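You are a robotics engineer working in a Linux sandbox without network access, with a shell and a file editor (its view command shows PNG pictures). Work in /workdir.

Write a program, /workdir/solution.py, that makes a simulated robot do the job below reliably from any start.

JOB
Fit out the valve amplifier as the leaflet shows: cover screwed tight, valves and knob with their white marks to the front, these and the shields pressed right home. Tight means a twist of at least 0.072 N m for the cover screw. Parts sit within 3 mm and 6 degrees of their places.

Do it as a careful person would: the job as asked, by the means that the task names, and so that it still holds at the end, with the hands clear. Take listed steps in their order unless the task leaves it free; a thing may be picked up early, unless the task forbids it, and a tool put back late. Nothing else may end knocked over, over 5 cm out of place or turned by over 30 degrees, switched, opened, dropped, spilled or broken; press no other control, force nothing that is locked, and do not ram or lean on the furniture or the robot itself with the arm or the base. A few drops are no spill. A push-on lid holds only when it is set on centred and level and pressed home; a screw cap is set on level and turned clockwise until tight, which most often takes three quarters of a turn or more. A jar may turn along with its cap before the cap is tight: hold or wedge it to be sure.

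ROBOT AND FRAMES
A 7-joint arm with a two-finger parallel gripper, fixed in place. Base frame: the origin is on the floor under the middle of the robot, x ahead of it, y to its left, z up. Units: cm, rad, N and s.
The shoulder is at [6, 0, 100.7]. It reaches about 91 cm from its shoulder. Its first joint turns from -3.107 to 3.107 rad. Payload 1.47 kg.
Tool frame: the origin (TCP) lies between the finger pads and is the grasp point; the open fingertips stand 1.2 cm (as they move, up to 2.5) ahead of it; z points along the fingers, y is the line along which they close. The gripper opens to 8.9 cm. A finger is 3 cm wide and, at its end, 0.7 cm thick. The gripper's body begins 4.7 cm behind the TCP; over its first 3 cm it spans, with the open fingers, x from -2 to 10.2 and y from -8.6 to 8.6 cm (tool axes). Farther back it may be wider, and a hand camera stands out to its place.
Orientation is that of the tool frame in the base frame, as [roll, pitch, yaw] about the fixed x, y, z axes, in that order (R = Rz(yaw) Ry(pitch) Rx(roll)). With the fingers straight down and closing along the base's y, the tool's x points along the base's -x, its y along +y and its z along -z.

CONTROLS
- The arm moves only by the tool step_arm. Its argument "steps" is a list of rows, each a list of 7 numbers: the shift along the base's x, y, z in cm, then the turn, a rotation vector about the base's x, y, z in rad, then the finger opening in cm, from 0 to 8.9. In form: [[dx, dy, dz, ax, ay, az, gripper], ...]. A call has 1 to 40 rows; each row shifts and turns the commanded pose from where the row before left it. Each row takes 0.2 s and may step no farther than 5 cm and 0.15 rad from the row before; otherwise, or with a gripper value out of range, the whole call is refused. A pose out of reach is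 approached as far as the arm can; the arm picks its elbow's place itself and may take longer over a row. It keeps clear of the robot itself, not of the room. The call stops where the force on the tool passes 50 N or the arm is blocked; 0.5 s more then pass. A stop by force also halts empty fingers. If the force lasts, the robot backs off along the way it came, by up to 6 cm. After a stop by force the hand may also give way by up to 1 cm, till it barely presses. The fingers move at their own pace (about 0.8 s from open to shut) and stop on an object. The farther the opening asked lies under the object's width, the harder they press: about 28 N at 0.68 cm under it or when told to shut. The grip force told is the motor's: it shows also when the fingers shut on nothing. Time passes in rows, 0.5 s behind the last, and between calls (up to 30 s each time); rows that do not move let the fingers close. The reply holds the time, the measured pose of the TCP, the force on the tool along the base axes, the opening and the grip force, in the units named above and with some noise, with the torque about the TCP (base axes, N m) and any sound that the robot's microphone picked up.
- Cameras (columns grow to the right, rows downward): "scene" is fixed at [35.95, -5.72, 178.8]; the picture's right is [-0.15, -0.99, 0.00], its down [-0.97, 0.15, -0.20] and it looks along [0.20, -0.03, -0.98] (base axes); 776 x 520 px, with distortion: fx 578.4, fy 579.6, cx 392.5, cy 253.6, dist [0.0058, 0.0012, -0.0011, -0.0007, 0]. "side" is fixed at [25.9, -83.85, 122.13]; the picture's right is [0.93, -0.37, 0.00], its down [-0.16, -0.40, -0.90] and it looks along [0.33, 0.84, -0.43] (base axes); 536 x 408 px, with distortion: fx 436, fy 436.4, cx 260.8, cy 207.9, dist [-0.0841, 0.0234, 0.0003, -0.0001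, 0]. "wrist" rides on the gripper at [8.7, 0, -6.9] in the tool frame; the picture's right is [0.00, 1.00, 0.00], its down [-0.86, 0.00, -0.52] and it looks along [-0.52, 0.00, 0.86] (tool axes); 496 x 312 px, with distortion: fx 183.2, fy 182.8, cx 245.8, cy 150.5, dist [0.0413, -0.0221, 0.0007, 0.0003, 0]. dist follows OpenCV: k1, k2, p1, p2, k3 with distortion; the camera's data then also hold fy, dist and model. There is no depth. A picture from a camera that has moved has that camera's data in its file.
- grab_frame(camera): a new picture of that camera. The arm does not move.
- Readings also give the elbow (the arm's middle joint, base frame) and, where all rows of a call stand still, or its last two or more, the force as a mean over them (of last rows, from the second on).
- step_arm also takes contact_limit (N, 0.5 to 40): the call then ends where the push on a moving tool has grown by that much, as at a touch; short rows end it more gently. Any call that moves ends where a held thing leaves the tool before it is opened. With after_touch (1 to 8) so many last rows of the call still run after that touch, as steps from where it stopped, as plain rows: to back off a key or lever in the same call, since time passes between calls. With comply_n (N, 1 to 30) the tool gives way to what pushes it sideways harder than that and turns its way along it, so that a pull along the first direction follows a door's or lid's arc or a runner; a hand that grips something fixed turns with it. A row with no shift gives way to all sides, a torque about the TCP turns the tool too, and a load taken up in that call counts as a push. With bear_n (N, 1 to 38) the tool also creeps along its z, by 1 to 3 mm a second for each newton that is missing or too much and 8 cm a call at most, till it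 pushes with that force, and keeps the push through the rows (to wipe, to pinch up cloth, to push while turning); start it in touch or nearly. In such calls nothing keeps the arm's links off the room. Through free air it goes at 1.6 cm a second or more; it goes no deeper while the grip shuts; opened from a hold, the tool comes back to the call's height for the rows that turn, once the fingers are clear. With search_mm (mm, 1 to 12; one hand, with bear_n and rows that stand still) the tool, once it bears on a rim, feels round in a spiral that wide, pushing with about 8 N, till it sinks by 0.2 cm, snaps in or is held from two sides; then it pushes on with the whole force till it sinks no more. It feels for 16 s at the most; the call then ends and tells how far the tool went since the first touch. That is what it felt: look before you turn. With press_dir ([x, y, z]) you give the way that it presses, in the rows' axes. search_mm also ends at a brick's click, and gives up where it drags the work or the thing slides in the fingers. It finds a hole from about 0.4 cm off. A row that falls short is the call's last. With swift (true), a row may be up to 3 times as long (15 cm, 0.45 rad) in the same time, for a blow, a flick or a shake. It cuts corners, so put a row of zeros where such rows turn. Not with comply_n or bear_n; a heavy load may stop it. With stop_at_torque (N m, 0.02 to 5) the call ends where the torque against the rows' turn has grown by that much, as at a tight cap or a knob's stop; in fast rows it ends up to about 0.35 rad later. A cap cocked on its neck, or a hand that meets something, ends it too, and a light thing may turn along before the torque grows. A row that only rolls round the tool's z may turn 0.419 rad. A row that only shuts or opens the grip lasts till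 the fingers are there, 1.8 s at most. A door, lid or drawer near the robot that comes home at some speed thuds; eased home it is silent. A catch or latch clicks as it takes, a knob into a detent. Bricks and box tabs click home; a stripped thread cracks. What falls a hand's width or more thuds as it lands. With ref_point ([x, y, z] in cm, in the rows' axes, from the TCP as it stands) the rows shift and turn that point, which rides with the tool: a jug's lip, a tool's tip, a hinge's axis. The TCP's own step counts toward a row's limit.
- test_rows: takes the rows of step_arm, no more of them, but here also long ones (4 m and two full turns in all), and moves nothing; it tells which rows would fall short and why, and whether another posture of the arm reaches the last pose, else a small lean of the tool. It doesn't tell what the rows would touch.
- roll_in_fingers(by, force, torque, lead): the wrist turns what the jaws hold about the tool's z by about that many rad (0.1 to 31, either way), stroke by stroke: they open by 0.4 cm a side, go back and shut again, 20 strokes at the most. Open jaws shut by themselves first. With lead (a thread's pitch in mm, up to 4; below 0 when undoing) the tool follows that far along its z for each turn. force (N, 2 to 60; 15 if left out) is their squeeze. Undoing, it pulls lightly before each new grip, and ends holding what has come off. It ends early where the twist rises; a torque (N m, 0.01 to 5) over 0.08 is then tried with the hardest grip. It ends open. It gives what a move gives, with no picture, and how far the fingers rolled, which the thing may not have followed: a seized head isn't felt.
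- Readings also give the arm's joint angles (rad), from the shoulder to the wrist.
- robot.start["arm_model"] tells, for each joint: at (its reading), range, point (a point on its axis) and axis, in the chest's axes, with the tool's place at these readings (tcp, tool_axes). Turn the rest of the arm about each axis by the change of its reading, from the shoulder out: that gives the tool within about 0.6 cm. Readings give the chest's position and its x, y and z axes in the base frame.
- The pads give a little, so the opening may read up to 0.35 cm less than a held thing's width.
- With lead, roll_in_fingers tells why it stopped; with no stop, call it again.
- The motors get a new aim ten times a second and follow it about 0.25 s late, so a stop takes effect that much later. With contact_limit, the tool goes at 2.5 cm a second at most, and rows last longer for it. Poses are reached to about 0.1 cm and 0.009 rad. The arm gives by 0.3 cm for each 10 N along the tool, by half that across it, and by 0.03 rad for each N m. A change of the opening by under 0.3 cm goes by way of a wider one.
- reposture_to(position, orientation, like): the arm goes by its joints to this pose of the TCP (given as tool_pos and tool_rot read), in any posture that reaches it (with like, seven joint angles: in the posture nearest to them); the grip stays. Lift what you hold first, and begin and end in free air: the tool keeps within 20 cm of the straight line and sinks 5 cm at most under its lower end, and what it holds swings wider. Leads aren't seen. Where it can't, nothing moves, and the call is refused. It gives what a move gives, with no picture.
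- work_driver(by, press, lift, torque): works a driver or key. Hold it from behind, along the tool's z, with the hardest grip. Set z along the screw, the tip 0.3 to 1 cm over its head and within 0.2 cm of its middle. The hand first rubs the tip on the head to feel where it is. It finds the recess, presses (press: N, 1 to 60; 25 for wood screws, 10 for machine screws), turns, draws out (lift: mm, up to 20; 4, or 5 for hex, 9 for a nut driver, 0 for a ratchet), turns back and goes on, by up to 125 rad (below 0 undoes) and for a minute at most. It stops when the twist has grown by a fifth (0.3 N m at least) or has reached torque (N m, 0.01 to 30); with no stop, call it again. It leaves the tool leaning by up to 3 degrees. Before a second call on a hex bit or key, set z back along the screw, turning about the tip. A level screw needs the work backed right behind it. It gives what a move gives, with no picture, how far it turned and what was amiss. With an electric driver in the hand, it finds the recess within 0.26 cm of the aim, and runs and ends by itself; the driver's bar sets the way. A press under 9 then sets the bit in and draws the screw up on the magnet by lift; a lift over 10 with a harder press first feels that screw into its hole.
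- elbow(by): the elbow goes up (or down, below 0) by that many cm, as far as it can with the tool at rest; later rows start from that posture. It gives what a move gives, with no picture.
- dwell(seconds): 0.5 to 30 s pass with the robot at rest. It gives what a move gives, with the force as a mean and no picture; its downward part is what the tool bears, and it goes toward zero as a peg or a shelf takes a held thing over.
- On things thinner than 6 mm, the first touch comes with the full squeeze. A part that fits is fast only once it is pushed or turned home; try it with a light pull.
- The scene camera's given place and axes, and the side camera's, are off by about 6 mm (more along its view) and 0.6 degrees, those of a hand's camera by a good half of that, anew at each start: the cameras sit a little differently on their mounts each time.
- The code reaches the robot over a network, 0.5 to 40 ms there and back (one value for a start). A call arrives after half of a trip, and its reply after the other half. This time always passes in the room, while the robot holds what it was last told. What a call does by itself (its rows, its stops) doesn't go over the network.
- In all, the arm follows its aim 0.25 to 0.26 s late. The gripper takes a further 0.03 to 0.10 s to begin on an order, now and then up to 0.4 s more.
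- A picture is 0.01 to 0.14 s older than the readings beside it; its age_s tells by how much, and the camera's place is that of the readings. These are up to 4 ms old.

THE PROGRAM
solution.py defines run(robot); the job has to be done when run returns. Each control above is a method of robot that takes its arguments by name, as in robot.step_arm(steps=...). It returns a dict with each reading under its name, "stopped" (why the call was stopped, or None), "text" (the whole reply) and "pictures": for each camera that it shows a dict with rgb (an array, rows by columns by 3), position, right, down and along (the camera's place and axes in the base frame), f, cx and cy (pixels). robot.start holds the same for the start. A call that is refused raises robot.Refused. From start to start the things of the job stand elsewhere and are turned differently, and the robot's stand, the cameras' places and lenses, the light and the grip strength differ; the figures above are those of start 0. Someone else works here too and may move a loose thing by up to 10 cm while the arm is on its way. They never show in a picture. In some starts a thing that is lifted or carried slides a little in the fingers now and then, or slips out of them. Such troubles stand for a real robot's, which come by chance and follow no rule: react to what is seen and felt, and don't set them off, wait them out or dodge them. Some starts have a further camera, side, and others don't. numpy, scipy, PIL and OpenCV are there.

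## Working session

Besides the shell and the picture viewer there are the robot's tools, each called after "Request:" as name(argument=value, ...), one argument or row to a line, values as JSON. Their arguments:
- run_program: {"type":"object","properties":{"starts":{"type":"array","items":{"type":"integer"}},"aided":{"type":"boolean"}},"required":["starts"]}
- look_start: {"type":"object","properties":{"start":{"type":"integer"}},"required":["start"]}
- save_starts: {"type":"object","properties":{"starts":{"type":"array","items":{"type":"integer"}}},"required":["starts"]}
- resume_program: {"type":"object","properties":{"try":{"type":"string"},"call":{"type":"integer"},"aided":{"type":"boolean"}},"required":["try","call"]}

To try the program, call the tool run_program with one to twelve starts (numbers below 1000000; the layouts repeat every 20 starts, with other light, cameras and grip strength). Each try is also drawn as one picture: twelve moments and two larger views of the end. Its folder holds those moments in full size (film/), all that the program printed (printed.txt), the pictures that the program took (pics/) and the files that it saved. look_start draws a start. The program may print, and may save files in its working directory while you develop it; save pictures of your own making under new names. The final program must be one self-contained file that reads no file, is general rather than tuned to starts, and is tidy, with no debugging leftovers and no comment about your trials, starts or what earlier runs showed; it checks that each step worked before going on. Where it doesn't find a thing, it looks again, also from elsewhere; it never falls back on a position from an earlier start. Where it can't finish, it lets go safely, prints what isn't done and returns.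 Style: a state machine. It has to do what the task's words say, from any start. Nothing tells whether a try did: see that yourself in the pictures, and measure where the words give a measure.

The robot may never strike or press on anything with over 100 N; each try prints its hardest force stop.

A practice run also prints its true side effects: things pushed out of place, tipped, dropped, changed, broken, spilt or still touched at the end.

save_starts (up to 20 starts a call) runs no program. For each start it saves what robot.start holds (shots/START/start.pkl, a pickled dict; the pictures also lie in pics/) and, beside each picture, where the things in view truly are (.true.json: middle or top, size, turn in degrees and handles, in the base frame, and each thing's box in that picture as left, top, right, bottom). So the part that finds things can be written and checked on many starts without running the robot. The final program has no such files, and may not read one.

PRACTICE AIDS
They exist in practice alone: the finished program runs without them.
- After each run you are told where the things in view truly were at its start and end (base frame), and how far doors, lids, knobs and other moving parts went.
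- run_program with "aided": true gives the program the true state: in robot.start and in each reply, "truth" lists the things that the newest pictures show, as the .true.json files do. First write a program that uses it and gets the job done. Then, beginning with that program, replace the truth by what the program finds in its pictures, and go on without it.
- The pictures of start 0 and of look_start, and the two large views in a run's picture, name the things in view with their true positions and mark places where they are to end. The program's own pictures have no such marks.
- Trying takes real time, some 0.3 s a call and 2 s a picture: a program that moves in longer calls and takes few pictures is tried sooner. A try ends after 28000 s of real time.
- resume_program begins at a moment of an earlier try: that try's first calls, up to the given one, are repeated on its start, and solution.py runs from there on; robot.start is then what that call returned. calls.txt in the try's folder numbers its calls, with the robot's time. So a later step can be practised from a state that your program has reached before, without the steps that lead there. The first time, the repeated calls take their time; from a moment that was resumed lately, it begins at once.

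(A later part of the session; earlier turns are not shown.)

View /workdir/v/m0.png

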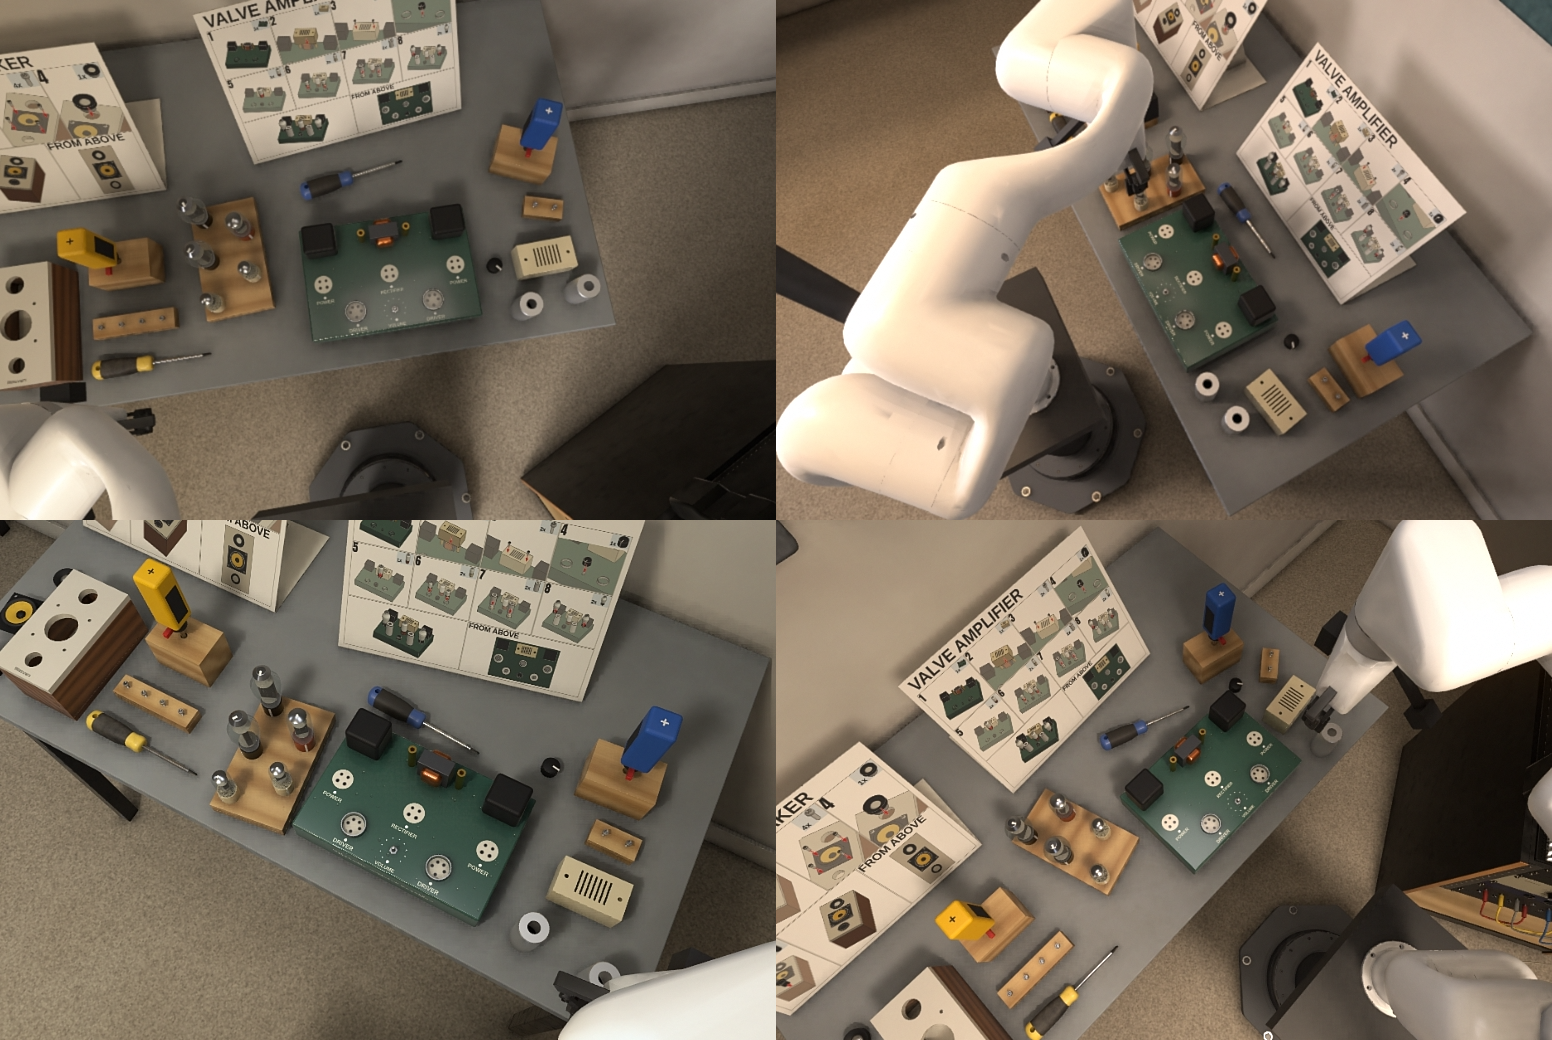

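View /workdir/v/m1.png

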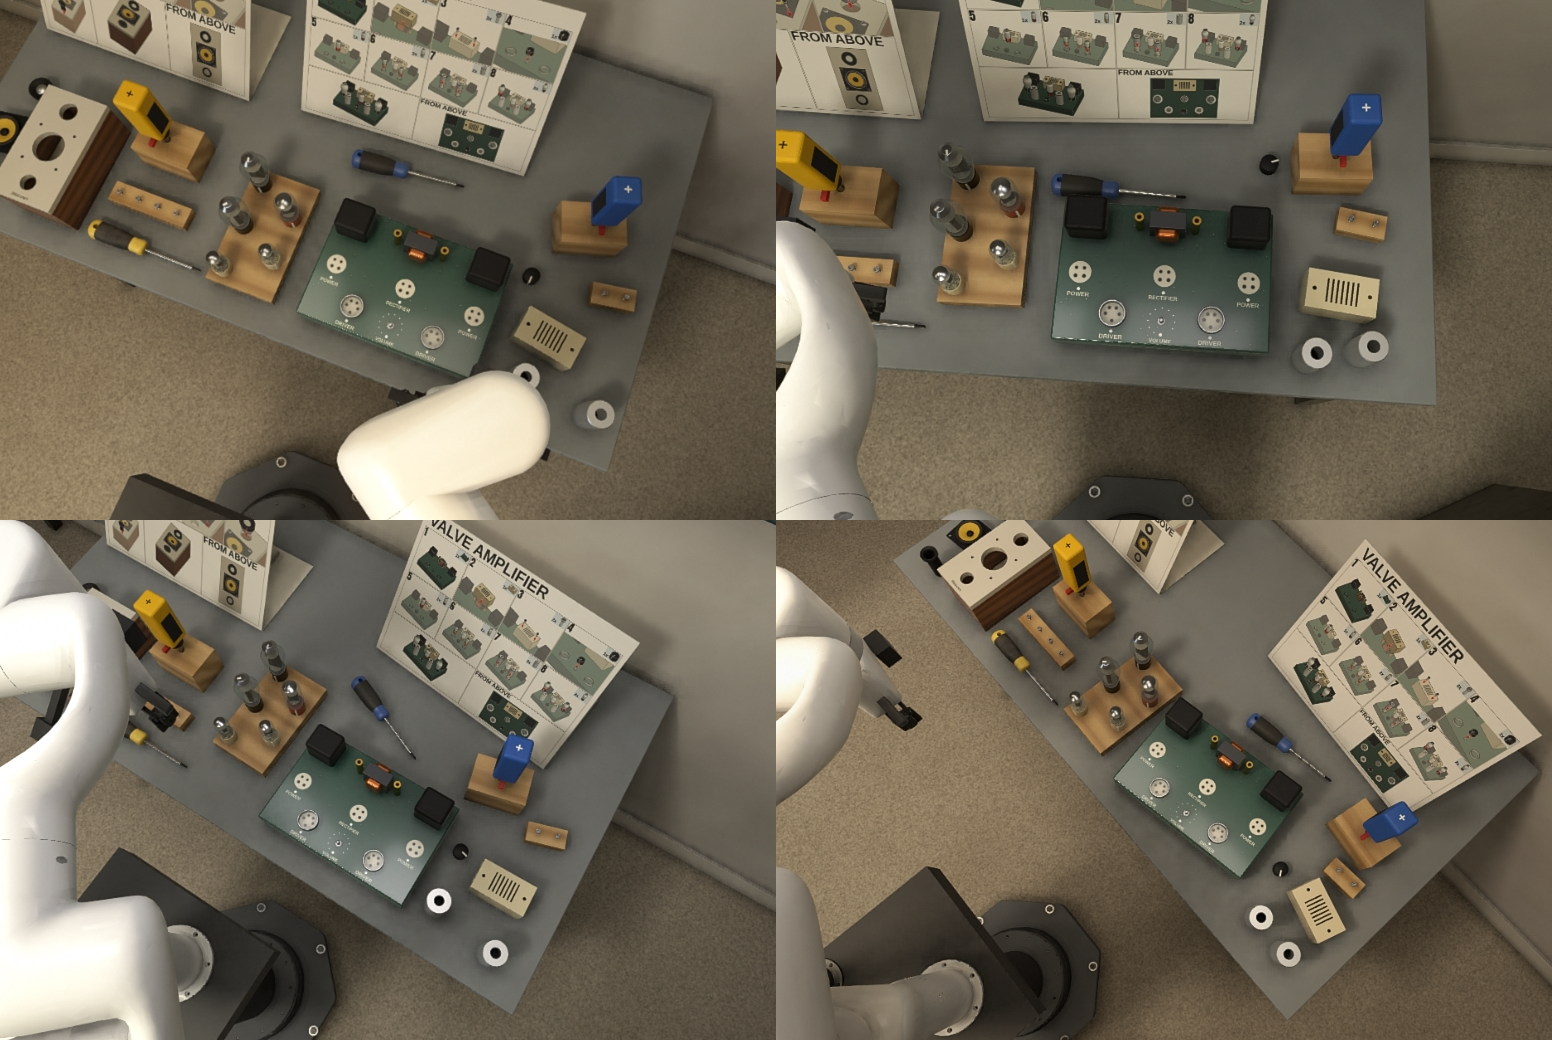

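```bash
cd /workdir; cat > truth.py <<'E'
import json,pickle,glob,numpy as np
def things(i):
    out=[]
    for f in glob.glob(f'/workdir/shots/{i}/pics/000_*.true.json'):
        for x in json.load(open(f))['things']:
            if not any(x['name']==o['name'] and x.get('centre')==o.get('centre') for o in out): out.append(x)
    return out
E
python3 -c "
from truth import *
names={}
for i in range(20):
    d=pickle.load(open(f'/workdir/shots/{i}/start.pkl','rb'))
    T=things(i)
    ch=[x for x in T if x['name']=='amplifier chassis'][0]
    print('---',i,d['tool_pos'],len(d['pictures']),'cam',d['pictures']['scene']['position'].tolist(),d['pictures']['scene']['f'],d['pictures']['wrist']['f'],'sh',d['chest position'],'ch',ch['centre'],ch['yaw'])
    c=np.array(ch['centre'])
    s=[]
    for x in T:
        names.setdefault(x['name'],x)
        if any(k in x['name'] for k in ('woofer','chassis')) or x['name']=='cross screwdriver': continue
        if 'centre' not in x: print(x); continue
        p=np.array(x['centre'])-c
        s.append(f\"{x['name'][:5]}{x['name'][-3:]} {p[0]:.0f},{p[1]:.0f},{x.get('yaw',0):.0f}\")
    print('; '.join(sorted(s)))
for k,v in names.items(): print(v)
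"
```

```text
--- 0 [35.29, 31.18, 102.25] 3 cam [35.95, -5.72, 178.8] 578.4 183.2 sh [-0.01, 0.02, 100.7] ch [53.8, -8.0, 78.5] -90.0
coverrew 8,-32,164; coverrew 9,-29,164; drivelve -0,31,159; drivelve 4,24,-126; electver 9,46,-90; powerlve 16,32,-161; powerlve 8,32,144; rectilve 12,25,-141; transver -1,-28,-88; valveeld -10,-23,180; valveeld -8,-34,179; volumnob -1,-20,-50
--- 1 [36.29, 12.26, 110.82] 3 cam [23.75, -28.23, 171.18] 498.6 183.2 sh [-0.01, -0.01, 100.69] ch [43.8, 2.0, 78.5] -90.0
coverrew 12,-28,-175; coverrew 12,-32,-175; drivelve -2,21,-132; drivelve -5,29,153; powerlve 11,28,-167; powerlve 3,28,138; rectilve 6,21,-147; transver 2,-27,-81; valveack 3,25,-92; valveeld -7,-27,152; valveeld -8,-19,31; volumnob 11,-19,-27
--- 2 [44.17, -23.23, 109.74] 3 cam [32.78, -6.53, 171.59] 675.3 183.2 sh [0.01, 0.0, 100.71] ch [63.8, 7.0, 78.5] -90.0
coverrew 11,-26,-180; coverrew 11,-30,-180; drivelve -10,26,163; drivelve -5,20,-122; electver 20,-25,-86; powerlve -2,28,148; powerlve 6,29,-157; rectilve 3,21,-137; transver 2,-27,-88; valveeld -10,-32,-154; valveeld -8,-22,48; volumnob 18,-15,-10
--- 3 [44.21, -13.64, 109.83] 3 cam [37.81, 24.54, 170.73] 506.7 183.2 sh [-0.0, 0.01, 100.69] ch [53.8, -3.0, 78.5] -90.0
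coverock 10,-29,-53; coverrew 11,-30,-143; coverrew 8,-27,-143; drivelve 2,27,172; drivelve 8,22,-113; electaft 20,-21,0; electver 20,-21,-102; powerlve 10,30,157; powerlve 17,32,-148; rectilve 16,24,-128; transver 0,-24,-83; valveeld -10,-22,-178; valveeld -6,-34,-165; volumnob 12,-20,-55; way b: o 19,-21,0
--- 4 [41.18, -21.1, 104.28] 3 cam [38.53, -14.41, 178.38] 631.7 183.2 sh [0.02, 0.01, 100.7] ch [58.8, -8.0, 78.5] -90.0
coverrew 11,-31,-171; coverrew 12,-34,-171; drivelve -3,22,-130; drivelve -7,30,155; electver 21,-25,-73; powerlve 1,30,140; powerlve 9,30,-165; rectilve 5,22,-145; transver 1,-24,-100; valveeld -7,-22,-5; valveeld -8,-34,171; volumnob 10,-19,-95; way b: o 20,-25,0
--- 5 [43.16, 31.45, 102.03] 3 cam [31.86, -4.26, 173.64] 699.0 183.2 sh [-0.02, -0.01, 100.71] ch [53.8, -3.0, 78.5] -90.0
coverrew 10,-30,171; coverrew 11,-27,171; drivelve -3,30,156; drivelve 1,23,-129; electver 9,46,-90; powerlve 13,30,-164; powerlve 5,30,141; rectilve 9,23,-144; transver -1,-25,-96; valveeld -10,-21,176; valveeld -8,-28,-159; volumnob 20,-15,21; way b: o 8,46,0
--- 6 [35.01, 13.02, 110.85] 3 cam [24.59, -31.57, 177.34] 573.8 183.2 sh [-0.01, -0.01, 100.71] ch [43.8, -13.0, 78.5] -90.0
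coverrew 14,-29,-163; coverrew 15,-32,-163; drivelve 0,30,154; drivelve 4,22,-131; electver 9,46,-90; powerlve 16,29,-166; powerlve 8,30,139; rectilve 12,22,-146; transver 2,-28,-89; valveack 8,26,-91; valveeld -6,-20,-167; valveeld -9,-32,155; volumnob 4,-19,-14; way b: o 8,46,0
--- 7 [34.2, 35.49, 102.79] 3 cam [43.96, -15.95, 181.84] 563.5 183.2 sh [0.01, -0.0, 100.7] ch [65.7, -2.4, 78.5] -80.0
coverrew 8,-27,-176; coverrew 8,-31,-176; drivelve -4,21,-132; drivelve -8,29,153; powerlve -0,28,138; powerlve 8,28,-167; rectilve 4,21,-147; transver -0,-30,-107; valveeld -10,-31,152; valveeld -9,-24,180; volumnob 0,-20,-55
--- 8 [46.09, -21.12, 102.92] 3 cam [39.79, -2.91, 181.85] 627.7 183.2 sh [-0.01, 0.01, 100.7] ch [63.8, -3.0, 78.5] -90.0
coverock 8,-33,-95; coverrew 7,-35,175; coverrew 8,-31,175; drivelve -4,22,-132; drivelve -8,29,153; electaft 18,-20,0; electver 18,-20,-99; powerlve 0,29,138; powerlve 8,29,-167; rectilve 4,22,-147; transver 1,-26,-95; valveeld -8,-20,174; valveeld -8,-31,164; volumnob 10,-20,-22; way b: o 17,-20,0
--- 9 [35.89, -3.66, 109.6] 3 cam [40.12, -23.92, 176.27] 503.4 183.2 sh [-0.01, -0.0, 100.71] ch [60.1, -6.9, 78.5] -87.0
coverrew 10,-33,-158; drivelve -3,27,158; drivelve 2,20,-127; powerlve 13,28,-162; powerlve 5,27,143; rectilve 10,20,-142; transver -1,-29,-85; valveeld -9,-21,163; valveeld -9,-32,122; volumnob 9,-23,-43
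--- 10 [37.28, 12.04, 106.9] 3 cam [48.03, -8.28, 180.67] 615.4 183.2 sh [0.01, -0.0, 100.7] ch [63.8, -8.0, 78.5] -90.0
coverrew -0,-36,175; coverrew 0,-33,175; drivelve 2,33,134; drivelve 3,25,-151; powerlve 16,27,174; powerlve 9,30,119; rectilve 10,22,-166; transver 1,-24,88; valveeld -8,-30,-141; valveeld -9,-23,170; volumnob 8,-24,-8
--- 11 [39.16, -1.21, 109.21] 3 cam [36.48, -16.24, 170.36] 466.8 183.2 sh [0.0, -0.01, 100.69] ch [60.4, 1.2, 78.5] 90.0
drivelve 2,27,163; drivelve 7,21,-122; powerlve 10,28,148; powerlve 18,30,-157; rectilve 15,22,-137; transver -2,-23,-95; valveeld -11,-20,163; valveeld -12,-30,168; volumnob 7,-20,5
--- 12 [42.03, -32.95, 106.26] 3 cam [26.1, -3.92, 216.3] 708.0 183.2 sh [0.01, 0.01, 100.7] ch [58.8, -8.0, 78.5] -90.0
coverock 1,-34,-108; drivelve -6,22,-135; drivelve -9,29,150; electver 19,-30,-92; powerlve -1,28,135; powerlve 7,28,-170; rectilve 2,21,-150; transver 1,-23,-84; valveeld -7,-26,162; valveeld -8,-19,166; volumnob 11,-20,-50; way b: o 19,-30,0
--- 13 [32.92, -35.92, 103.29] 3 cam [21.7, -21.21, 178.68] 524.2 183.2 sh [0.0, 0.02, 100.7] ch [32.4, -29.6, 78.5] -135.0
coverrew -13,-28,143; coverrew -15,-30,143; drivelve 12,16,-175; drivelve 14,24,110; electaft -5,-35,0; electver -5,-35,-130; powerlve 20,19,95; powerlve 25,13,150; rectilve 17,11,170; transver -18,-22,-132; valveeld -20,-7,139; valveeld -26,-15,123; volumnob -6,-21,-27; way b: o -6,-34,0
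--- 14 [41.77, 33.28, 105.48] 3 cam [31.57, 17.43, 173.42] 488.1 183.2 sh [0.0, 0.01, 100.69] ch [53.8, -8.0, 78.5] -90.0
coverrew 10,-30,-177; coverrew 10,-34,-177; drivelve 2,30,149; drivelve 5,22,-136; electver 9,46,-90; powerlve 10,29,134; powerlve 18,28,-171; rectilve 13,21,-151; transver 2,-30,-77; valveeld -6,-19,180; valveeld -6,-32,172; volumnob 1,-20,160; way b: o 8,46,0
--- 15 [36.74, 13.51, 105.35] 3 cam [30.31, -5.51, 179.89] 654.4 183.2 sh [-0.01, 0.0, 100.69] ch [48.8, -3.0, 78.5] -90.0
coverrew 7,-35,161; coverrew 8,-31,161; drivelve -1,23,-130; drivelve -5,30,155; electver 9,46,-90; powerlve 11,30,-165; powerlve 3,30,140; rectilve 7,23,-145; transver -1,-26,-84; valveack 3,26,-90; valveeld -10,-19,178; valveeld -10,-28,157; volumnob 21,-9,-41
--- 16 [27.84, 33.45, 100.82] 3 cam [42.29, 13.75, 180.69] 531.4 183.2 sh [0.01, 0.0, 100.7] ch [58.8, 2.0, 78.5] -90.0
coverrew 10,-30,-168; coverrew 10,-34,-168; drivelve -2,22,-127; drivelve -6,29,158; powerlve 10,30,-162; powerlve 2,29,143; rectilve 6,22,-142; transver 2,-29,-96; valveeld -5,-30,-167; valveeld -9,-22,-157; volumnob 13,-19,164
--- 17 [36.4, 14.43, 108.49] 3 cam [37.64, -6.39, 177.08] 692.0 183.2 sh [0.0, -0.0, 100.7] ch [63.8, -3.0, 78.5] -90.0
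coverrew 7,-32,-176; coverrew 7,-36,-176; drivelve -3,21,-130; drivelve -7,28,155; powerlve 1,28,140; powerlve 9,28,-165; rectilve 5,21,-145; transver 1,-23,-110; valveeld -3,-35,155; valveeld -8,-19,159; volumnob 9,-21,-21
--- 18 [41.11, 17.1, 104.17] 3 cam [29.17, -36.08, 205.96] 677.8 183.2 sh [-0.02, -0.0, 100.68] ch [58.8, 2.0, 78.5] -90.0
coverrew 10,-31,163; coverrew 9,-34,163; drivelve -3,20,-124; drivelve -8,27,161; electver 9,46,-90; powerlve 0,28,146; powerlve 8,28,-159; rectilve 5,21,-139; transver 0,-25,-84; valveack 0,24,-84; valveeld -9,-22,168; valveeld 1,-34,-164; volumnob 14,-17,55
--- 19 [36.26, 14.8, 105.71] 3 cam [18.6, -36.44, 207.13] 700.1 183.2 sh [0.0, 0.0, 100.69] ch [48.8, 2.0, 78.5] -90.0
coverrew 9,-30,-180; coverrew 9,-33,-180; drivelve -2,22,-127; drivelve -6,28,158; electver 9,46,-90; powerlve 10,29,-162; powerlve 2,29,143; rectilve 6,22,-142; transver 2,-24,-99; valveack 2,25,-87; valveeld -6,-33,63; valveeld -8,-22,160; volumnob 9,-22,-49
{'name': 'amplifier chassis', 'centre': [53.8, -8.0, 78.5], 'size': [30.0, 20.0, 11.0], 'yaw': -90.0, 'tilt': 0, 'foot_top_z': [73.0, 84.0], 'box': [-28, 133, 149, 231]}
{'name': 'transformer cover', 'centre': [52.6, -36.4, 75.6], 'size': [10.0, 5.6, 5.2], 'yaw': -88.0, 'tilt': 0, 'foot_top_z': [73.0, 78.2], 'box': [-41, 154, -8, 186]}
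{'name': 'cover screw', 'centre': [62.6, -36.9, 75.6], 'size': [0.9, 0.9, 2.0], 'yaw': 164.0, 'tilt': 0, 'foot_top_z': [74.6, 76.6]}
{'name': 'volume knob', 'centre': [52.9, -27.6, 73.9], 'size': [2.8, 2.8, 1.8], 'yaw': -50.0, 'tilt': 0, 'foot_top_z': [73.0, 74.8]}
{'name': 'rectifier valve', 'centre': [65.8, 16.9, 79.5], 'size': [3.6, 3.6, 10.9], 'yaw': -141.0, 'tilt': 0, 'foot_top_z': [74.1, 85.0], 'box': [174, 206, 197, 246]}
{'name': 'driver valve', 'centre': [53.3, 23.3, 78.6], 'size': [3.0, 3.0, 9.0], 'yaw': 159.0, 'tilt': 0, 'foot_top_z': [74.1, 83.1], 'box': [198, 168, 217, 199]}
{'name': 'power valve', 'centre': [61.3, 23.8, 80.4], 'size': [4.6, 4.6, 12.7], 'yaw': 144.0, 'tilt': 0, 'foot_top_z': [74.1, 86.8], 'box': [200, 193, 222, 242]}
{'name': 'valve shield', 'centre': [44.2, -31.2, 77.1], 'size': [4.2, 4.2, 8.1], 'yaw': 180.0, 'tilt': 0, 'foot_top_z': [73.0, 81.1], 'box': [-41, 124, -22, 151]}
{'name': 'cross screwdriver', 'centre': [45.0, 36.0, 74.5], 'size': [20.4, 3.4, 3.1], 'yaw': -90.0, 'tilt': 0, 'foot_top_z': [73.0, 76.1], 'handles': [[45.0, 41.6, 74.5]], 'box': [221, 132, 316, 149]}
{'name': 'electric cross screwdriver', 'centre': [62.7, 38.5, 88.9], 'size': [4.2, 4.2, 13.4], 'yaw': -90.0, 'tilt': 0, 'foot_top_z': [82.2, 95.6], 'box': [268, 223, 302, 291]}
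{'name': 'woofer screw', 'centre': [52.3, 33.1, 75.6], 'size': [0.9, 0.9, 2.0], 'yaw': 180.0, 'tilt': 0, 'foot_top_z': [74.6, 76.6]}
{'name': 'valve rack', 'centre': [46.4, 26.9, 74.3], 'size': [12.0, 21.0, 2.6], 'yaw': -92.0, 'tilt': 0, 'foot_top_z': [73.0, 75.6], 'box': [275, 79, 342, 161]}
{'name': 'way bar (green end pushed in: it drives in; red: o', 'centre': [72.9, -24.3, 83.8], 'moves': 'slides', 'axis': [-0.98, 0.2, -0.01], 'now': 0.5, 'shut_open': [-0.5, 0.5]}
{'name': 'electric cross screwdriver shaft', 'centre': [73.4, -24.4, 78.5], 'moves': 'turns', 'axis': [-0.01, 0.0, 1.0], 'pivot': [73.4, -24.4, 73.6], 'now': -0.0, 'shut_open': [0.0, 360.0]}
{'name': 'cover screw block', 'centre': [63.3, -31.8, 74.2], 'size': [7.2, 3.6, 2.4], 'yaw': -53.0, 'tilt': 0, 'foot_top_z': [73.0, 75.4], 'box': [167, 145, 196, 170]}
{'name': 'woofer screw block', 'centre': [62.3, 43.5, 74.2], 'size': [14.4, 3.6, 2.4], 'yaw': -90.0, 'tilt': 0, 'foot_top_z': [73.0, 75.4], 'box': [248, 193, 306, 210]}
```

View /workdir/v/m2.png

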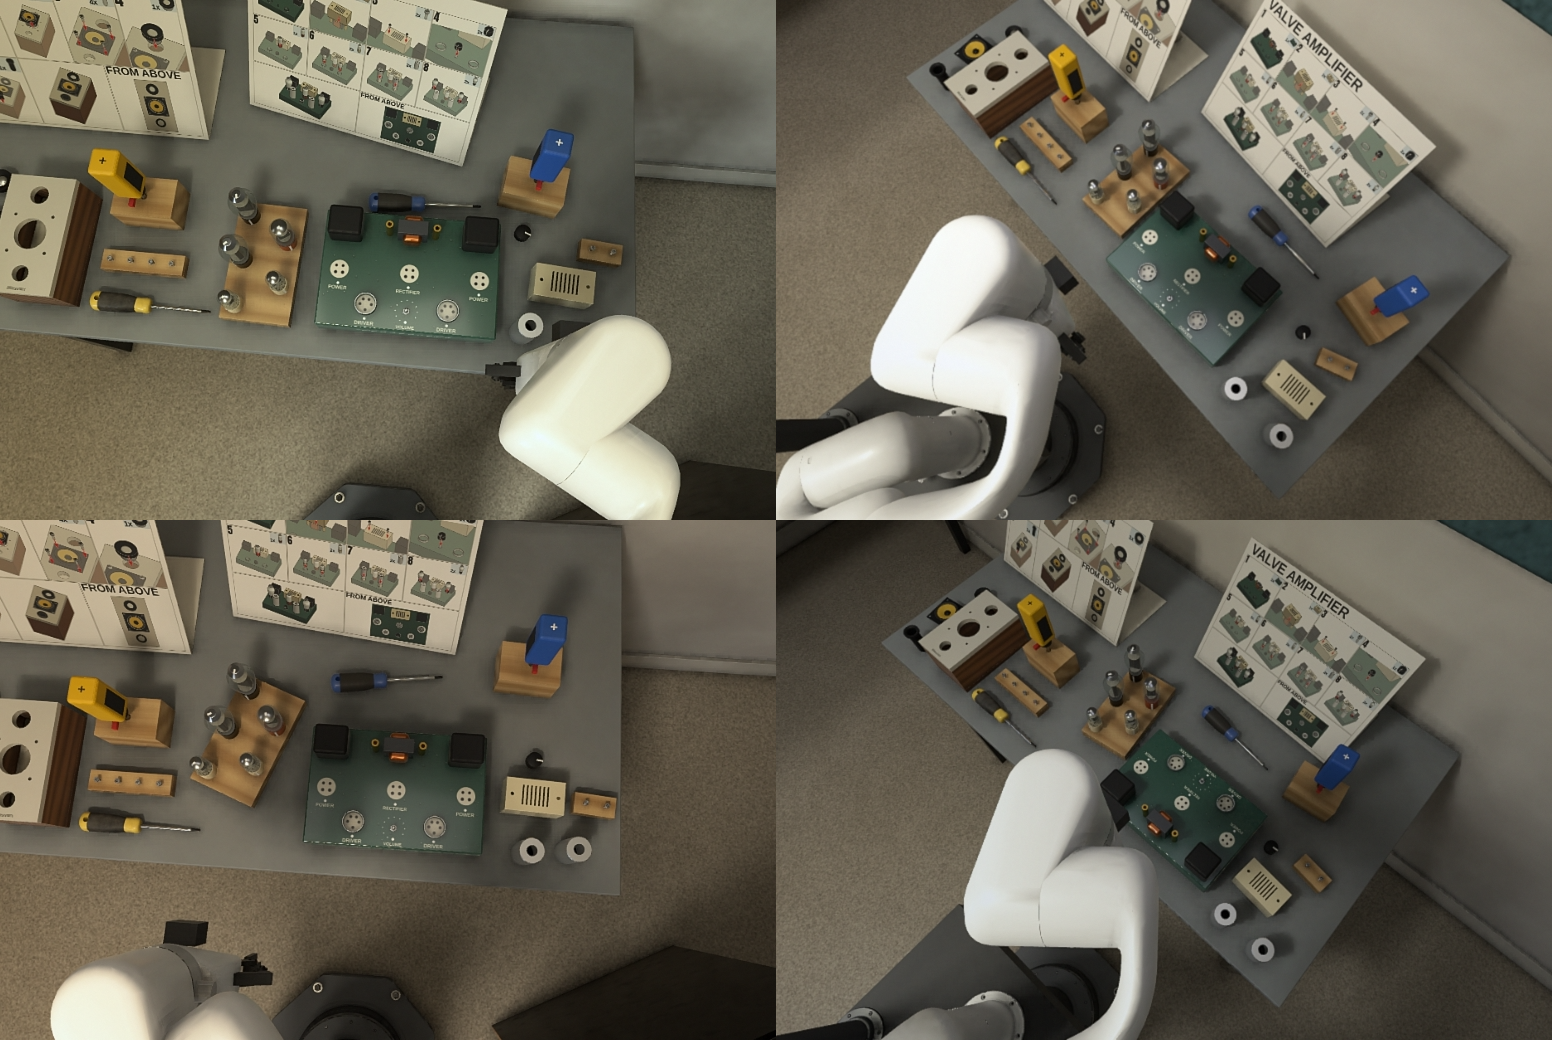

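View /workdir/v/m3.png

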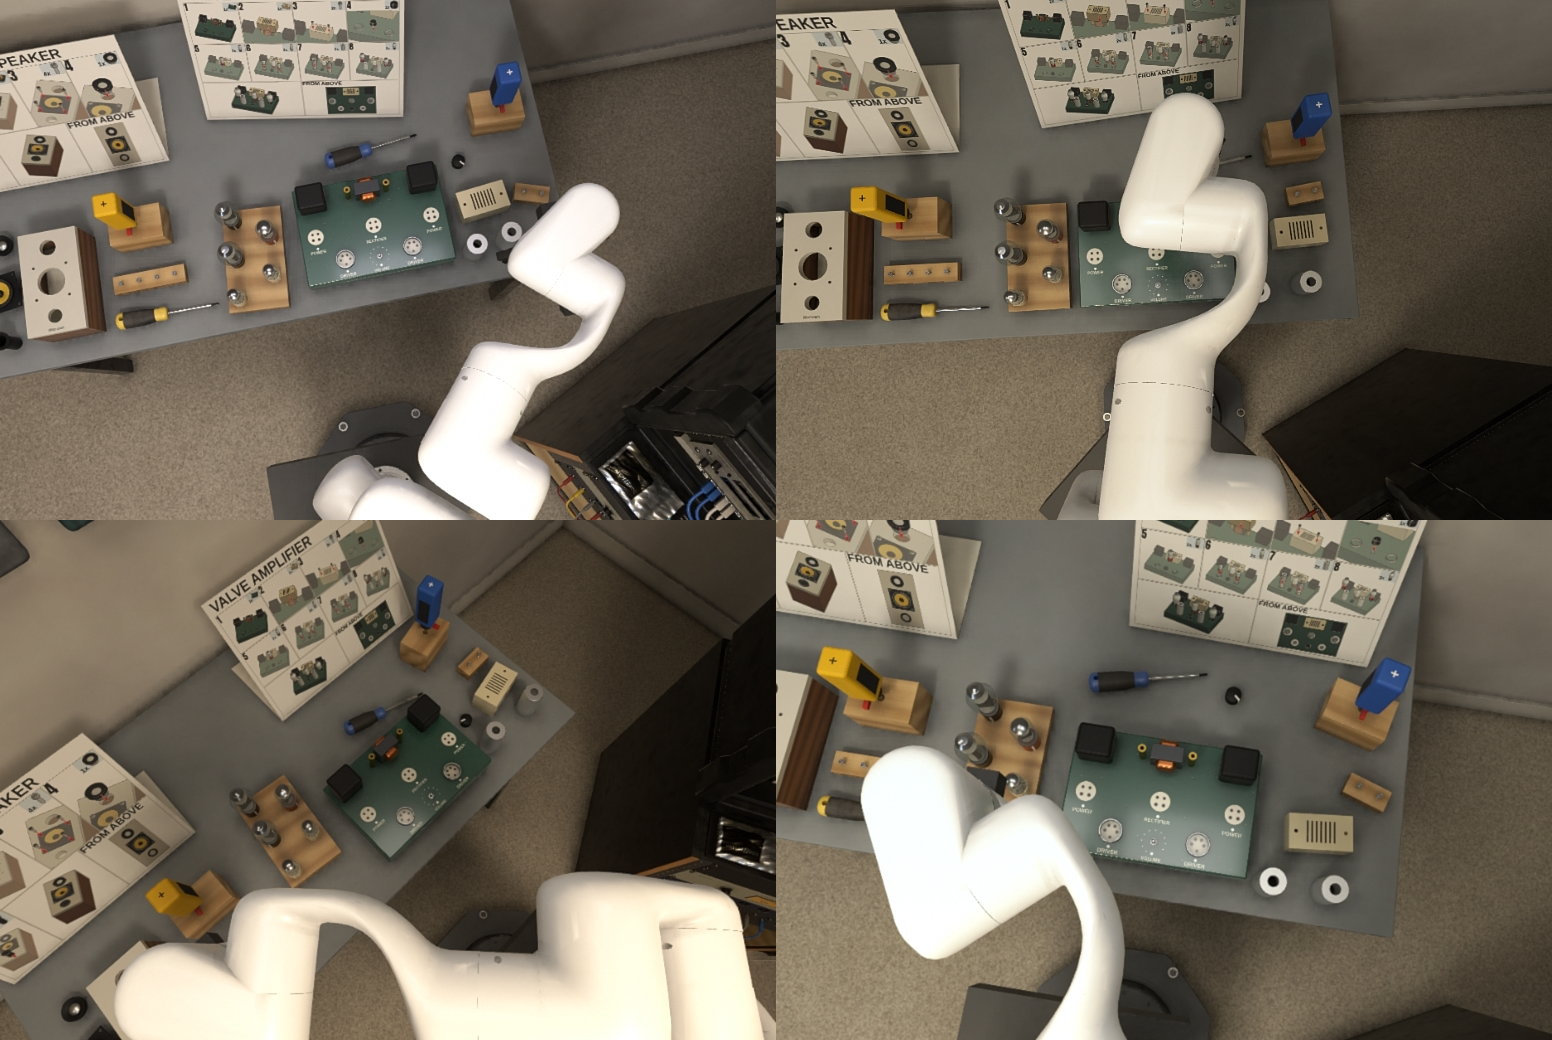

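View /workdir/v/m4.png

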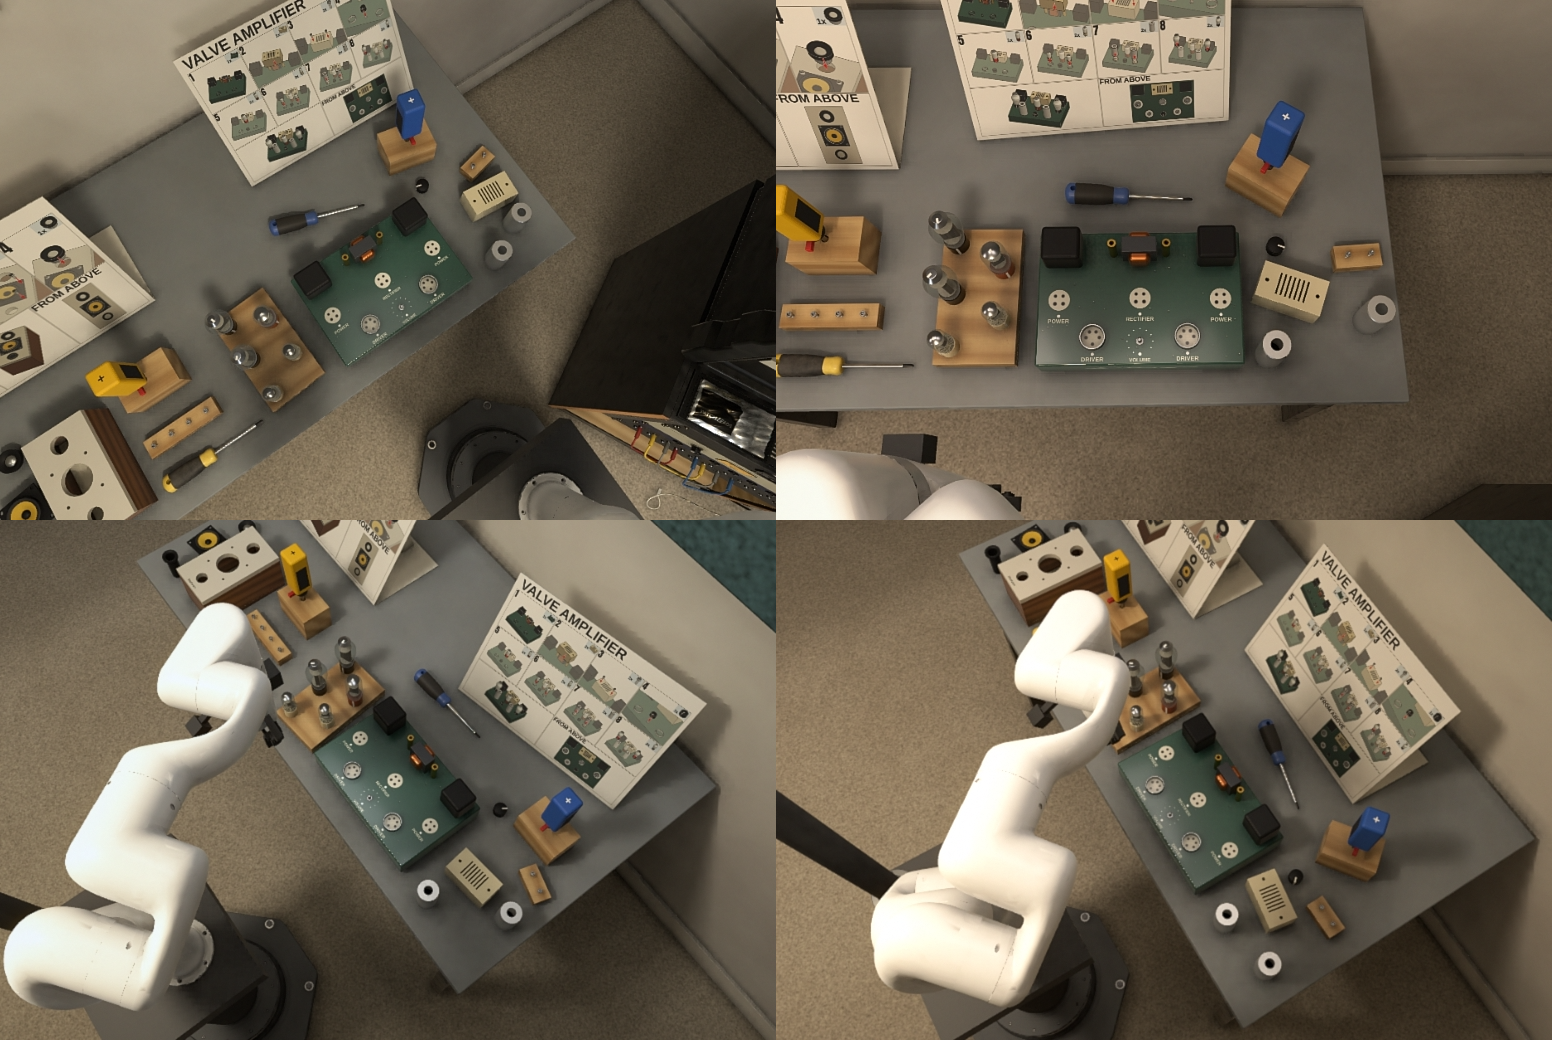

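```bash
cd /workdir; mkdir -p dev; cat > dev/base.py <<'E'
import math, pickle
import numpy as np, cv2
from scipy.spatial.transform import Rotation as Rot

def rz(a):
    c, s = math.cos(a), math.sin(a)
    return np.array([[c, -s, 0], [s, c, 0], [0, 0, 1.0]])
DOWN = np.diag([-1.0, 1.0, -1.0])
def tool_R(yaw=0.0, tilt=0.0):
    """tilt>0: camera looks more nearly straight down"""
    return rz(yaw) @ Rot.from_rotvec([0, tilt, 0]).as_matrix() @ DOWN
CAM_P = np.array([8.7, 0, -6.9]); CAM_A = np.array([-0.5165, 0, 0.8563])
class Arm:
    def __init__(s, robot):
        s.r = robot; s.log = []; s.take(robot.start); s.grip = min(8.9, robot.start['finger_gap'])
        s.cp, s.cR = s.p.copy(), s.R.copy(); s.n = 0
    def take(s, d):
        s.last = d
        if 'tool_pos' in d:
            s.p = np.array(d['tool_pos'], float); s.R = Rot.from_euler('xyz', d['tool_rot']).as_matrix()
        return d
    def rows(s, p, R, grip, lin=4.5, ang=0.14):
        dp = np.array(p) - s.cp; rv = Rot.from_matrix(R @ s.cR.T).as_rotvec()
        n = max(1, math.ceil(np.linalg.norm(dp) / lin), math.ceil(np.linalg.norm(rv) / ang))
        return [[*map(float, dp / n), *map(float, rv / n), float(grip)]] * n
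    def move(s, p, R=None, grip=None, lin=4.5, ang=0.14, hold=0, **kw):
        if R is None: R = s.cR
        if grip is not None: s.grip = grip
        rows = s.rows(p, R, s.grip, lin, ang) + [[0, 0, 0, 0, 0, 0, float(s.grip)]] * hold
        while rows:
            d = s.take(s.r.step_arm(steps=rows[:40], **kw)); rows = rows[40:]
            if d['stopped']: break
        if d['stopped']:
            print('STOP', d['text']); s.cp, s.cR = s.p.copy(), s.R.copy()
        else:
            s.cp, s.cR = np.array(p, float), R
        return d
    def shot(s, tag='', cam='wrist'):
        d = s.r.grab_frame(camera=cam)
        s.log.append(dict(tag=tag, cam=cam, pic=d['pictures'][cam], p=s.p.copy(), R=s.R.copy(), d={k: v for k, v in d.items() if k != 'pictures'}, last={k: v for k, v in s.last.items() if k != 'pictures'}))
        return d
    def view(s, target, dist, yaw=0.0, tilt=0.0, tag=''):
        R = tool_R(yaw, tilt)
        p = np.array(target) - R @ (CAM_A * dist + CAM_P)
        s.move(p, R, hold=1)
        print(tag, np.round(p, 2), np.round(s.p - p, 2), np.round(Rot.from_matrix(s.R @ R.T).as_rotvec(), 4))
        return s.shot(tag)
    def save(s):
        pickle.dump(s.log, open('log.pkl', 'wb'))
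E
cat > dev/e1.py <<'E'
def run(robot):
    a = Arm(robot)
    print(robot.start['truth'])
    d = a.move([40, 20, 108], tool_R())
    print(d.keys(), list(d.get('pictures', {})), d['text'])
    d = a.view([53.8, -8, 78], 30, 0, 0.5, 'chassis_top')
    print(d.keys(), d['text'])
    a.view([53.8, -8, 78], 24, 0, 0.5, 'chassis_top2')
    a.view([53.8, -8, 78], 26, 0, 0.0, 'chassis_obl')
    a.view([49, -8, 78], 15, 0, 0.3, 'chassis_front')
    a.view([49, -1, 78], 15, 0, 0.0, 'chassis_frontl')
    a.view([58, -8, 82], 18, 0, 0.0, 'chassis_back')
    a.view([60, -8, 82], 16, 0, 0.5, 'chassis_back_top')
    a.move(a.cp + [0, 0, 8])
    a.view([52.6, -33, 76], 22, 0, 0.0, 'cover')
    a.view([52.6, -33, 76], 20, 0, 0.5, 'cover_top')
    a.view([62, -38.5, 76], 17, 0, 0.5, 'screws_top')
    a.move(a.cp + [0, 0, 18])
    a.view([72, -40, 86], 30, 0, -0.3, 'driver')
    a.view([72, -40, 90], 24, 0, 0.3, 'driver_top')
    a.view([72, -40, 86], 30, -1.2, -0.3, 'driver_side')
    a.view([84, -8, 90], 28, 0, -0.3, 'leaflet')
    a.view([88, -18, 97], 18, 0, -0.3, 'leaflet2')
    a.view([88, -2, 97], 18, 0, -0.3, 'leaflet3')
    a.view([60, 20, 80], 26, 0, 0.0, 'rack')
    a.view([60, 20, 80], 22, 0, 0.5, 'rack_top')
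    a.view([60, 20, 80], 24, 0, -0.4, 'rack_low')
    a.view([60, 20, 80], 24, 1.2, -0.3, 'rack_side')
    a.save()
E
cat dev/base.py dev/e1.py > solution.py
python3 -c "
import pickle,numpy as np
from scipy.spatial.transform import Rotation as Rot
np.set_printoptions(precision=3,suppress=True)
for i in range(20):
    d=pickle.load(open(f'/workdir/shots/{i}/start.pkl','rb'))
    w=d['pictures']['wrist'];R=Rot.from_euler('xyz',d['tool_rot']).as_matrix()
    print(i,R.T@(w['position']-d['tool_pos']),R.T@w['along'],R.T@w['right'],w['f'],w['fy'],w['cx'],w['cy'],w['dist'])
"
```

```text
0 [ 8.54  -0.061 -7.06 ] [-0.516  0.     0.856] [0. 1. 0.] 183.2 182.8 245.8 150.5 [ 0.041 -0.022  0.001  0.     0.   ]
1 [ 8.62  -0.098 -7.04 ] [-0.516 -0.     0.857] [0.001 1.    0.001] 183.2 182.8 245.8 150.5 [ 0.041 -0.022  0.001  0.     0.   ]
2 [ 8.52   0.051 -7.09 ] [-0.517 -0.003  0.856] [-0.002  1.     0.002] 183.2 182.8 245.8 150.5 [ 0.041 -0.022  0.001  0.     0.   ]
3 [ 8.81   0.048 -7.06 ] [-0.517 -0.001  0.856] [-0.     1.     0.001] 183.2 182.8 245.8 150.5 [ 0.041 -0.022  0.001  0.     0.   ]
4 [ 8.78   0.019 -7.05 ] [-0.517 -0.001  0.856] [-0.  1.  0.] 183.2 182.8 245.8 150.5 [ 0.041 -0.022  0.001  0.     0.   ]
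5 [ 8.65   0.078 -7.04 ] [-0.517 -0.     0.856] [0. 1. 0.] 183.2 182.8 245.8 150.5 [ 0.041 -0.022  0.001  0.     0.   ]
6 [ 8.7    0.102 -7.06 ] [-0.518 -0.001  0.856] [-0.001  1.     0.001] 183.2 182.8 245.8 150.5 [ 0.041 -0.022  0.001  0.     0.   ]
7 [ 8.58   0.078 -7.04 ] [-0.516 -0.002  0.856] [-0.     1.     0.002] 183.2 182.8 245.8 150.5 [ 0.041 -0.022  0.001  0.     0.   ]
8 [ 8.74  -0.041 -7.03 ] [-0.517  0.     0.856] [ 0.  1. -0.] 183.2 182.8 245.8 150.5 [ 0.041 -0.022  0.001  0.     0.   ]
9 [ 8.597 -0.071 -7.011] [-0.517 -0.001  0.856] [-0.001  1.     0.001] 183.2 182.8 245.8 150.5 [ 0.041 -0.022  0.001  0.     0.   ]
10 [ 8.66 -0.09 -7.03] [-0.518  0.     0.855] [0.002 1.    0.001] 183.2 182.8 245.8 150.5 [ 0.041 -0.022  0.001  0.     0.   ]
11 [ 8.76   0.058 -7.02 ] [-0.516 -0.002  0.856] [-0.002  1.     0.001] 183.2 182.8 245.8 150.5 [ 0.041 -0.022  0.001  0.     0.   ]
12 [ 8.74   0.109 -7.07 ] [-0.516  0.     0.857] [-0.  1. -0.] 183.2 182.8 245.8 150.5 [ 0.041 -0.022  0.001  0.     0.   ]
13 [ 8.65   0.112 -7.06 ] [-0.517  0.002  0.856] [ 0.002  1.    -0.001] 183.2 182.8 245.8 150.5 [ 0.041 -0.022  0.001  0.     0.   ]
14 [ 8.74   0.109 -7.02 ] [-0.516 -0.002  0.856] [0.    1.    0.002] 183.2 182.8 245.8 150.5 [ 0.041 -0.022  0.001  0.     0.   ]
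15 [ 8.64   0.118 -7.03 ] [-0.518 -0.     0.856] [-0.001  1.    -0.   ] 183.2 182.8 245.8 150.5 [ 0.041 -0.022  0.001  0.     0.   ]
16 [ 8.79   0.041 -7.03 ] [-0.517 -0.001  0.856] [-0.     1.     0.001] 183.2 182.8 245.8 150.5 [ 0.041 -0.022  0.001  0.     0.   ]
17 [ 8.75   0.109 -7.04 ] [-0.517  0.001  0.856] [ 0.     1.    -0.001] 183.2 182.8 245.8 150.5 [ 0.041 -0.022  0.001  0.     0.   ]
18 [ 8.56  -0.029 -7.06 ] [-0.516 -0.     0.857] [-0.001  1.     0.   ] 183.2 182.8 245.8 150.5 [ 0.041 -0.022  0.001  0.     0.   ]
19 [ 8.6   -0.081 -7.04 ] [-0.517 -0.     0.856] [-0.001  1.    -0.   ] 183.2 182.8 245.8 150.5 [ 0.041 -0.022  0.001  0.     0.   ]
```

Request:
run_program(
  starts=[0],
  aided=true,
)

```text
start 0: the program ran to its end; ended at 43 s after 43 calls; force stops 0; side effects: none; picture: runs/002_start0/film.png
truly, at the start (base frame, cm): amplifier chassis middle [53.8, -8.0, 78.5], turned -90.0 degrees; transformer cover middle [52.6, -36.4, 75.6], turned -88.0 degrees; cover screw middle [62.6, -36.9, 75.6], turned 164.0 degrees; cover screw middle [61.6, -40.3, 75.6], turned 164.0 degrees; volume knob middle [52.9, -27.6, 73.9], turned -50.0 degrees; rectifier valve middle [65.8, 16.9, 79.5], turned -141.0 degrees; driver valve middle [53.3, 23.3, 78.6], turned 159.0 degrees; driver valve middle [57.8, 16.3, 78.6], turned -126.0 degrees; power valve middle [61.3, 23.8, 80.4], turned 144.0 degrees; power valve middle [69.3, 24.3, 80.4], turned -161.0 degrees; valve shield middle [44.2, -31.2, 77.1], turned 180.0 degrees; valve shield middle [45.7, -41.5, 77.1], turned 179.0 degrees; cross screwdriver middle [45.0, 36.0, 74.5], turned -90.0 degrees; electric cross screwdriver middle [62.7, 38.5, 88.9], turned -90.0 degrees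; woofer screw middle [52.3, 33.1, 75.6], turned 180.0 degrees; woofer screw middle [52.3, 36.7, 75.6], turned 180.0 degrees
truly, at the end (base frame, cm): amplifier chassis middle [53.8, -8.0, 78.5], turned -90.0 degrees; transformer cover middle [52.6, -36.4, 75.6], turned -88.0 degrees; cover screw middle [62.6, -36.9, 75.6], turned 164.0 degrees; cover screw middle [61.6, -40.3, 75.6], turned 164.0 degrees; volume knob middle [52.9, -27.6, 73.9], turned -50.0 degrees; rectifier valve middle [65.8, 16.9, 79.5], turned -141.0 degrees; driver valve middle [53.3, 23.2, 78.6], turned 159.0 degrees; driver valve middle [57.8, 16.3, 78.6], turned -126.0 degrees; power valve middle [61.3, 23.8, 80.4], turned 144.0 degrees; power valve middle [69.3, 24.3, 80.4], turned -161.0 degrees; valve shield middle [44.2, -31.2, 77.1], turned 180.0 degrees; valve shield middle [45.7, -41.5, 77.1], turned 179.0 degrees; woofer screw middle [52.3, 33.1, 75.6], turned 180.0 degrees; cross screwdriver middle [45.0, 36.0, 74.5], turned -90.0 degrees; valve rack middle [61.5, 20.2, 74.3], turned -86.0 degrees; woofer screw middle [52.3, 36.7, 75.6], turned 180.0 degrees
truly, parts that move: way bar (green end pushed in: it drives in; red: o slides from -5 (shut) to 5 (open) mm: 5 at the start, 5 to 5 on the way, 5 at the end; electric cross screwdriver shaft turns from 0 (shut) to 360 (open) degrees: -0 at the start, -0 to -0 on the way, -0 at the end
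'yaw': 180.0, 'tilt': 0, 'foot_top_z': [74.6, 76.6]}, {'name': 'woofer screw', 'centre': [52.3, 36.7, 75.6], 'size': [0.9, 0.9, 2.0], 'yaw': 180.0, 'tilt': 0, 'foot_top_z': [74.6, 76.6]}]
dict_keys(['stopped', 'text', 't', 'tool_pos', 'tool_rot', 'force', 'moment', 'finger_gap', 'gripper_force', 'joint angles', 'elbow', "joints allow a turn about the tool's z of", 'chest position', 'chest axes', 'truth', 'pictures']) [] t: 1.9
tool_pos: [39.83, 20.11, 107.72]
tool_rot: [-3.142, 0.0, 3.141]
force: [0.7, 0.1, 0.1]
moment: [-0.03, -0.04, 0.04]
finger_gap: 8.87
gripper_force: 0.1
joint angles: [0.698, -0.291, -0.136, 2.021, -0.04, 1.41, -2.567]
elbow: [3.85, -2.56, 130.34]
joints allow a turn about the tool's z of: [6.283, -0.524]
chest position: [-0.01, 0.02, 100.7]
chest axes: [[1.0, 0.0, 0.0], [0.0, 1.0, 0.0], [0.0, 0.0, 1.0]]
chassis_top [56.84 -8.   97.75] [ 0.08  0.31 -0.23] [ 0.0031  0.003  -0.0001]
dict_keys(['stopped', 'text', 'taken', 'truth', 'pictures']) taken
chassis_top2 [57.1  -8.   91.75] [-0.03  0.04 -0.  ] [0.0014 0.001  0.0028]
chassis_obl [49.07 -8.   93.36] [ 0.06  0.05 -0.01] [0.0006 0.     0.0016]
chassis_front [51.67 -8.   83.4 ] [-0.28 -0.17  0.11] [ 0.0015 -0.001  -0.0001]
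chassis_frontl [49.95 -1.   83.94] [-0.11  0.05  0.14] [-0.0036  0.002   0.0004]
chassis_back [57.4  -8.   90.51] [-0.07 -0.15  0.34] [-0.0026  0.004   0.0016]
chassis_back_top [63.64 -8.   87.76] [-0.07 -0.06  0.22] [ 0.0032  0.001  -0.0033]
cover [ 49.94 -33.    87.94] [-0.41  0.08 -4.43] [-0.0016 -0.007  -0.0016]
cover_top [ 56.07 -33.    85.76] [-4.15 -0.04 -3.22] [-3.00e-04 -3.08e-01 -5.80e-03]
screws_top [ 65.6  -38.5   82.76] [-13.65   5.41  -0.22] [-3.0e-04 -3.1e-01 -5.7e-03]
driver [ 59.96 -40.   101.94] [-12.06   5.89 -15.18] [ 0.0063 -0.0701 -0.0221]
driver_top [ 72.5  -40.   104.13] [-16.83   6.03 -16.04] [-0.0059 -0.291  -0.0291]
driver_side [ 67.64 -28.77 101.94] [-16.56   5.83 -16.11] [-0.2657 -0.1178 -0.0264]
leaflet [ 73.45  -8.   104.61] [-16.81   6.04 -16.18] [ 0.0087 -0.2842 -0.0316]
leaflet2 [ 84.91 -18.   104.96] [-16.73   6.02 -15.93] [ 0.0101 -0.2883 -0.0327]
leaflet3 [ 84.91  -2.   104.96] [-16.68   6.01 -15.86] [ 0.0134 -0.2883 -0.0275]
rack [55.27 20.   95.36] [-16.5    5.89 -16.35] [ 0.0045 -0.2901 -0.033 ]
rack_top [63.39 20.   91.75] [-16.53   5.98 -15.79] [-0.0126 -0.3019 -0.0264]
rack_low [51.28 20.   91.13] [-16.6    5.71 -16.2 ] [ 0.0155 -0.2864 -0.0266]
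rack_side [57.26 12.95 91.95] [-16.5    5.83 -16.05] [ 0.2725 -0.0945 -0.0286]
```

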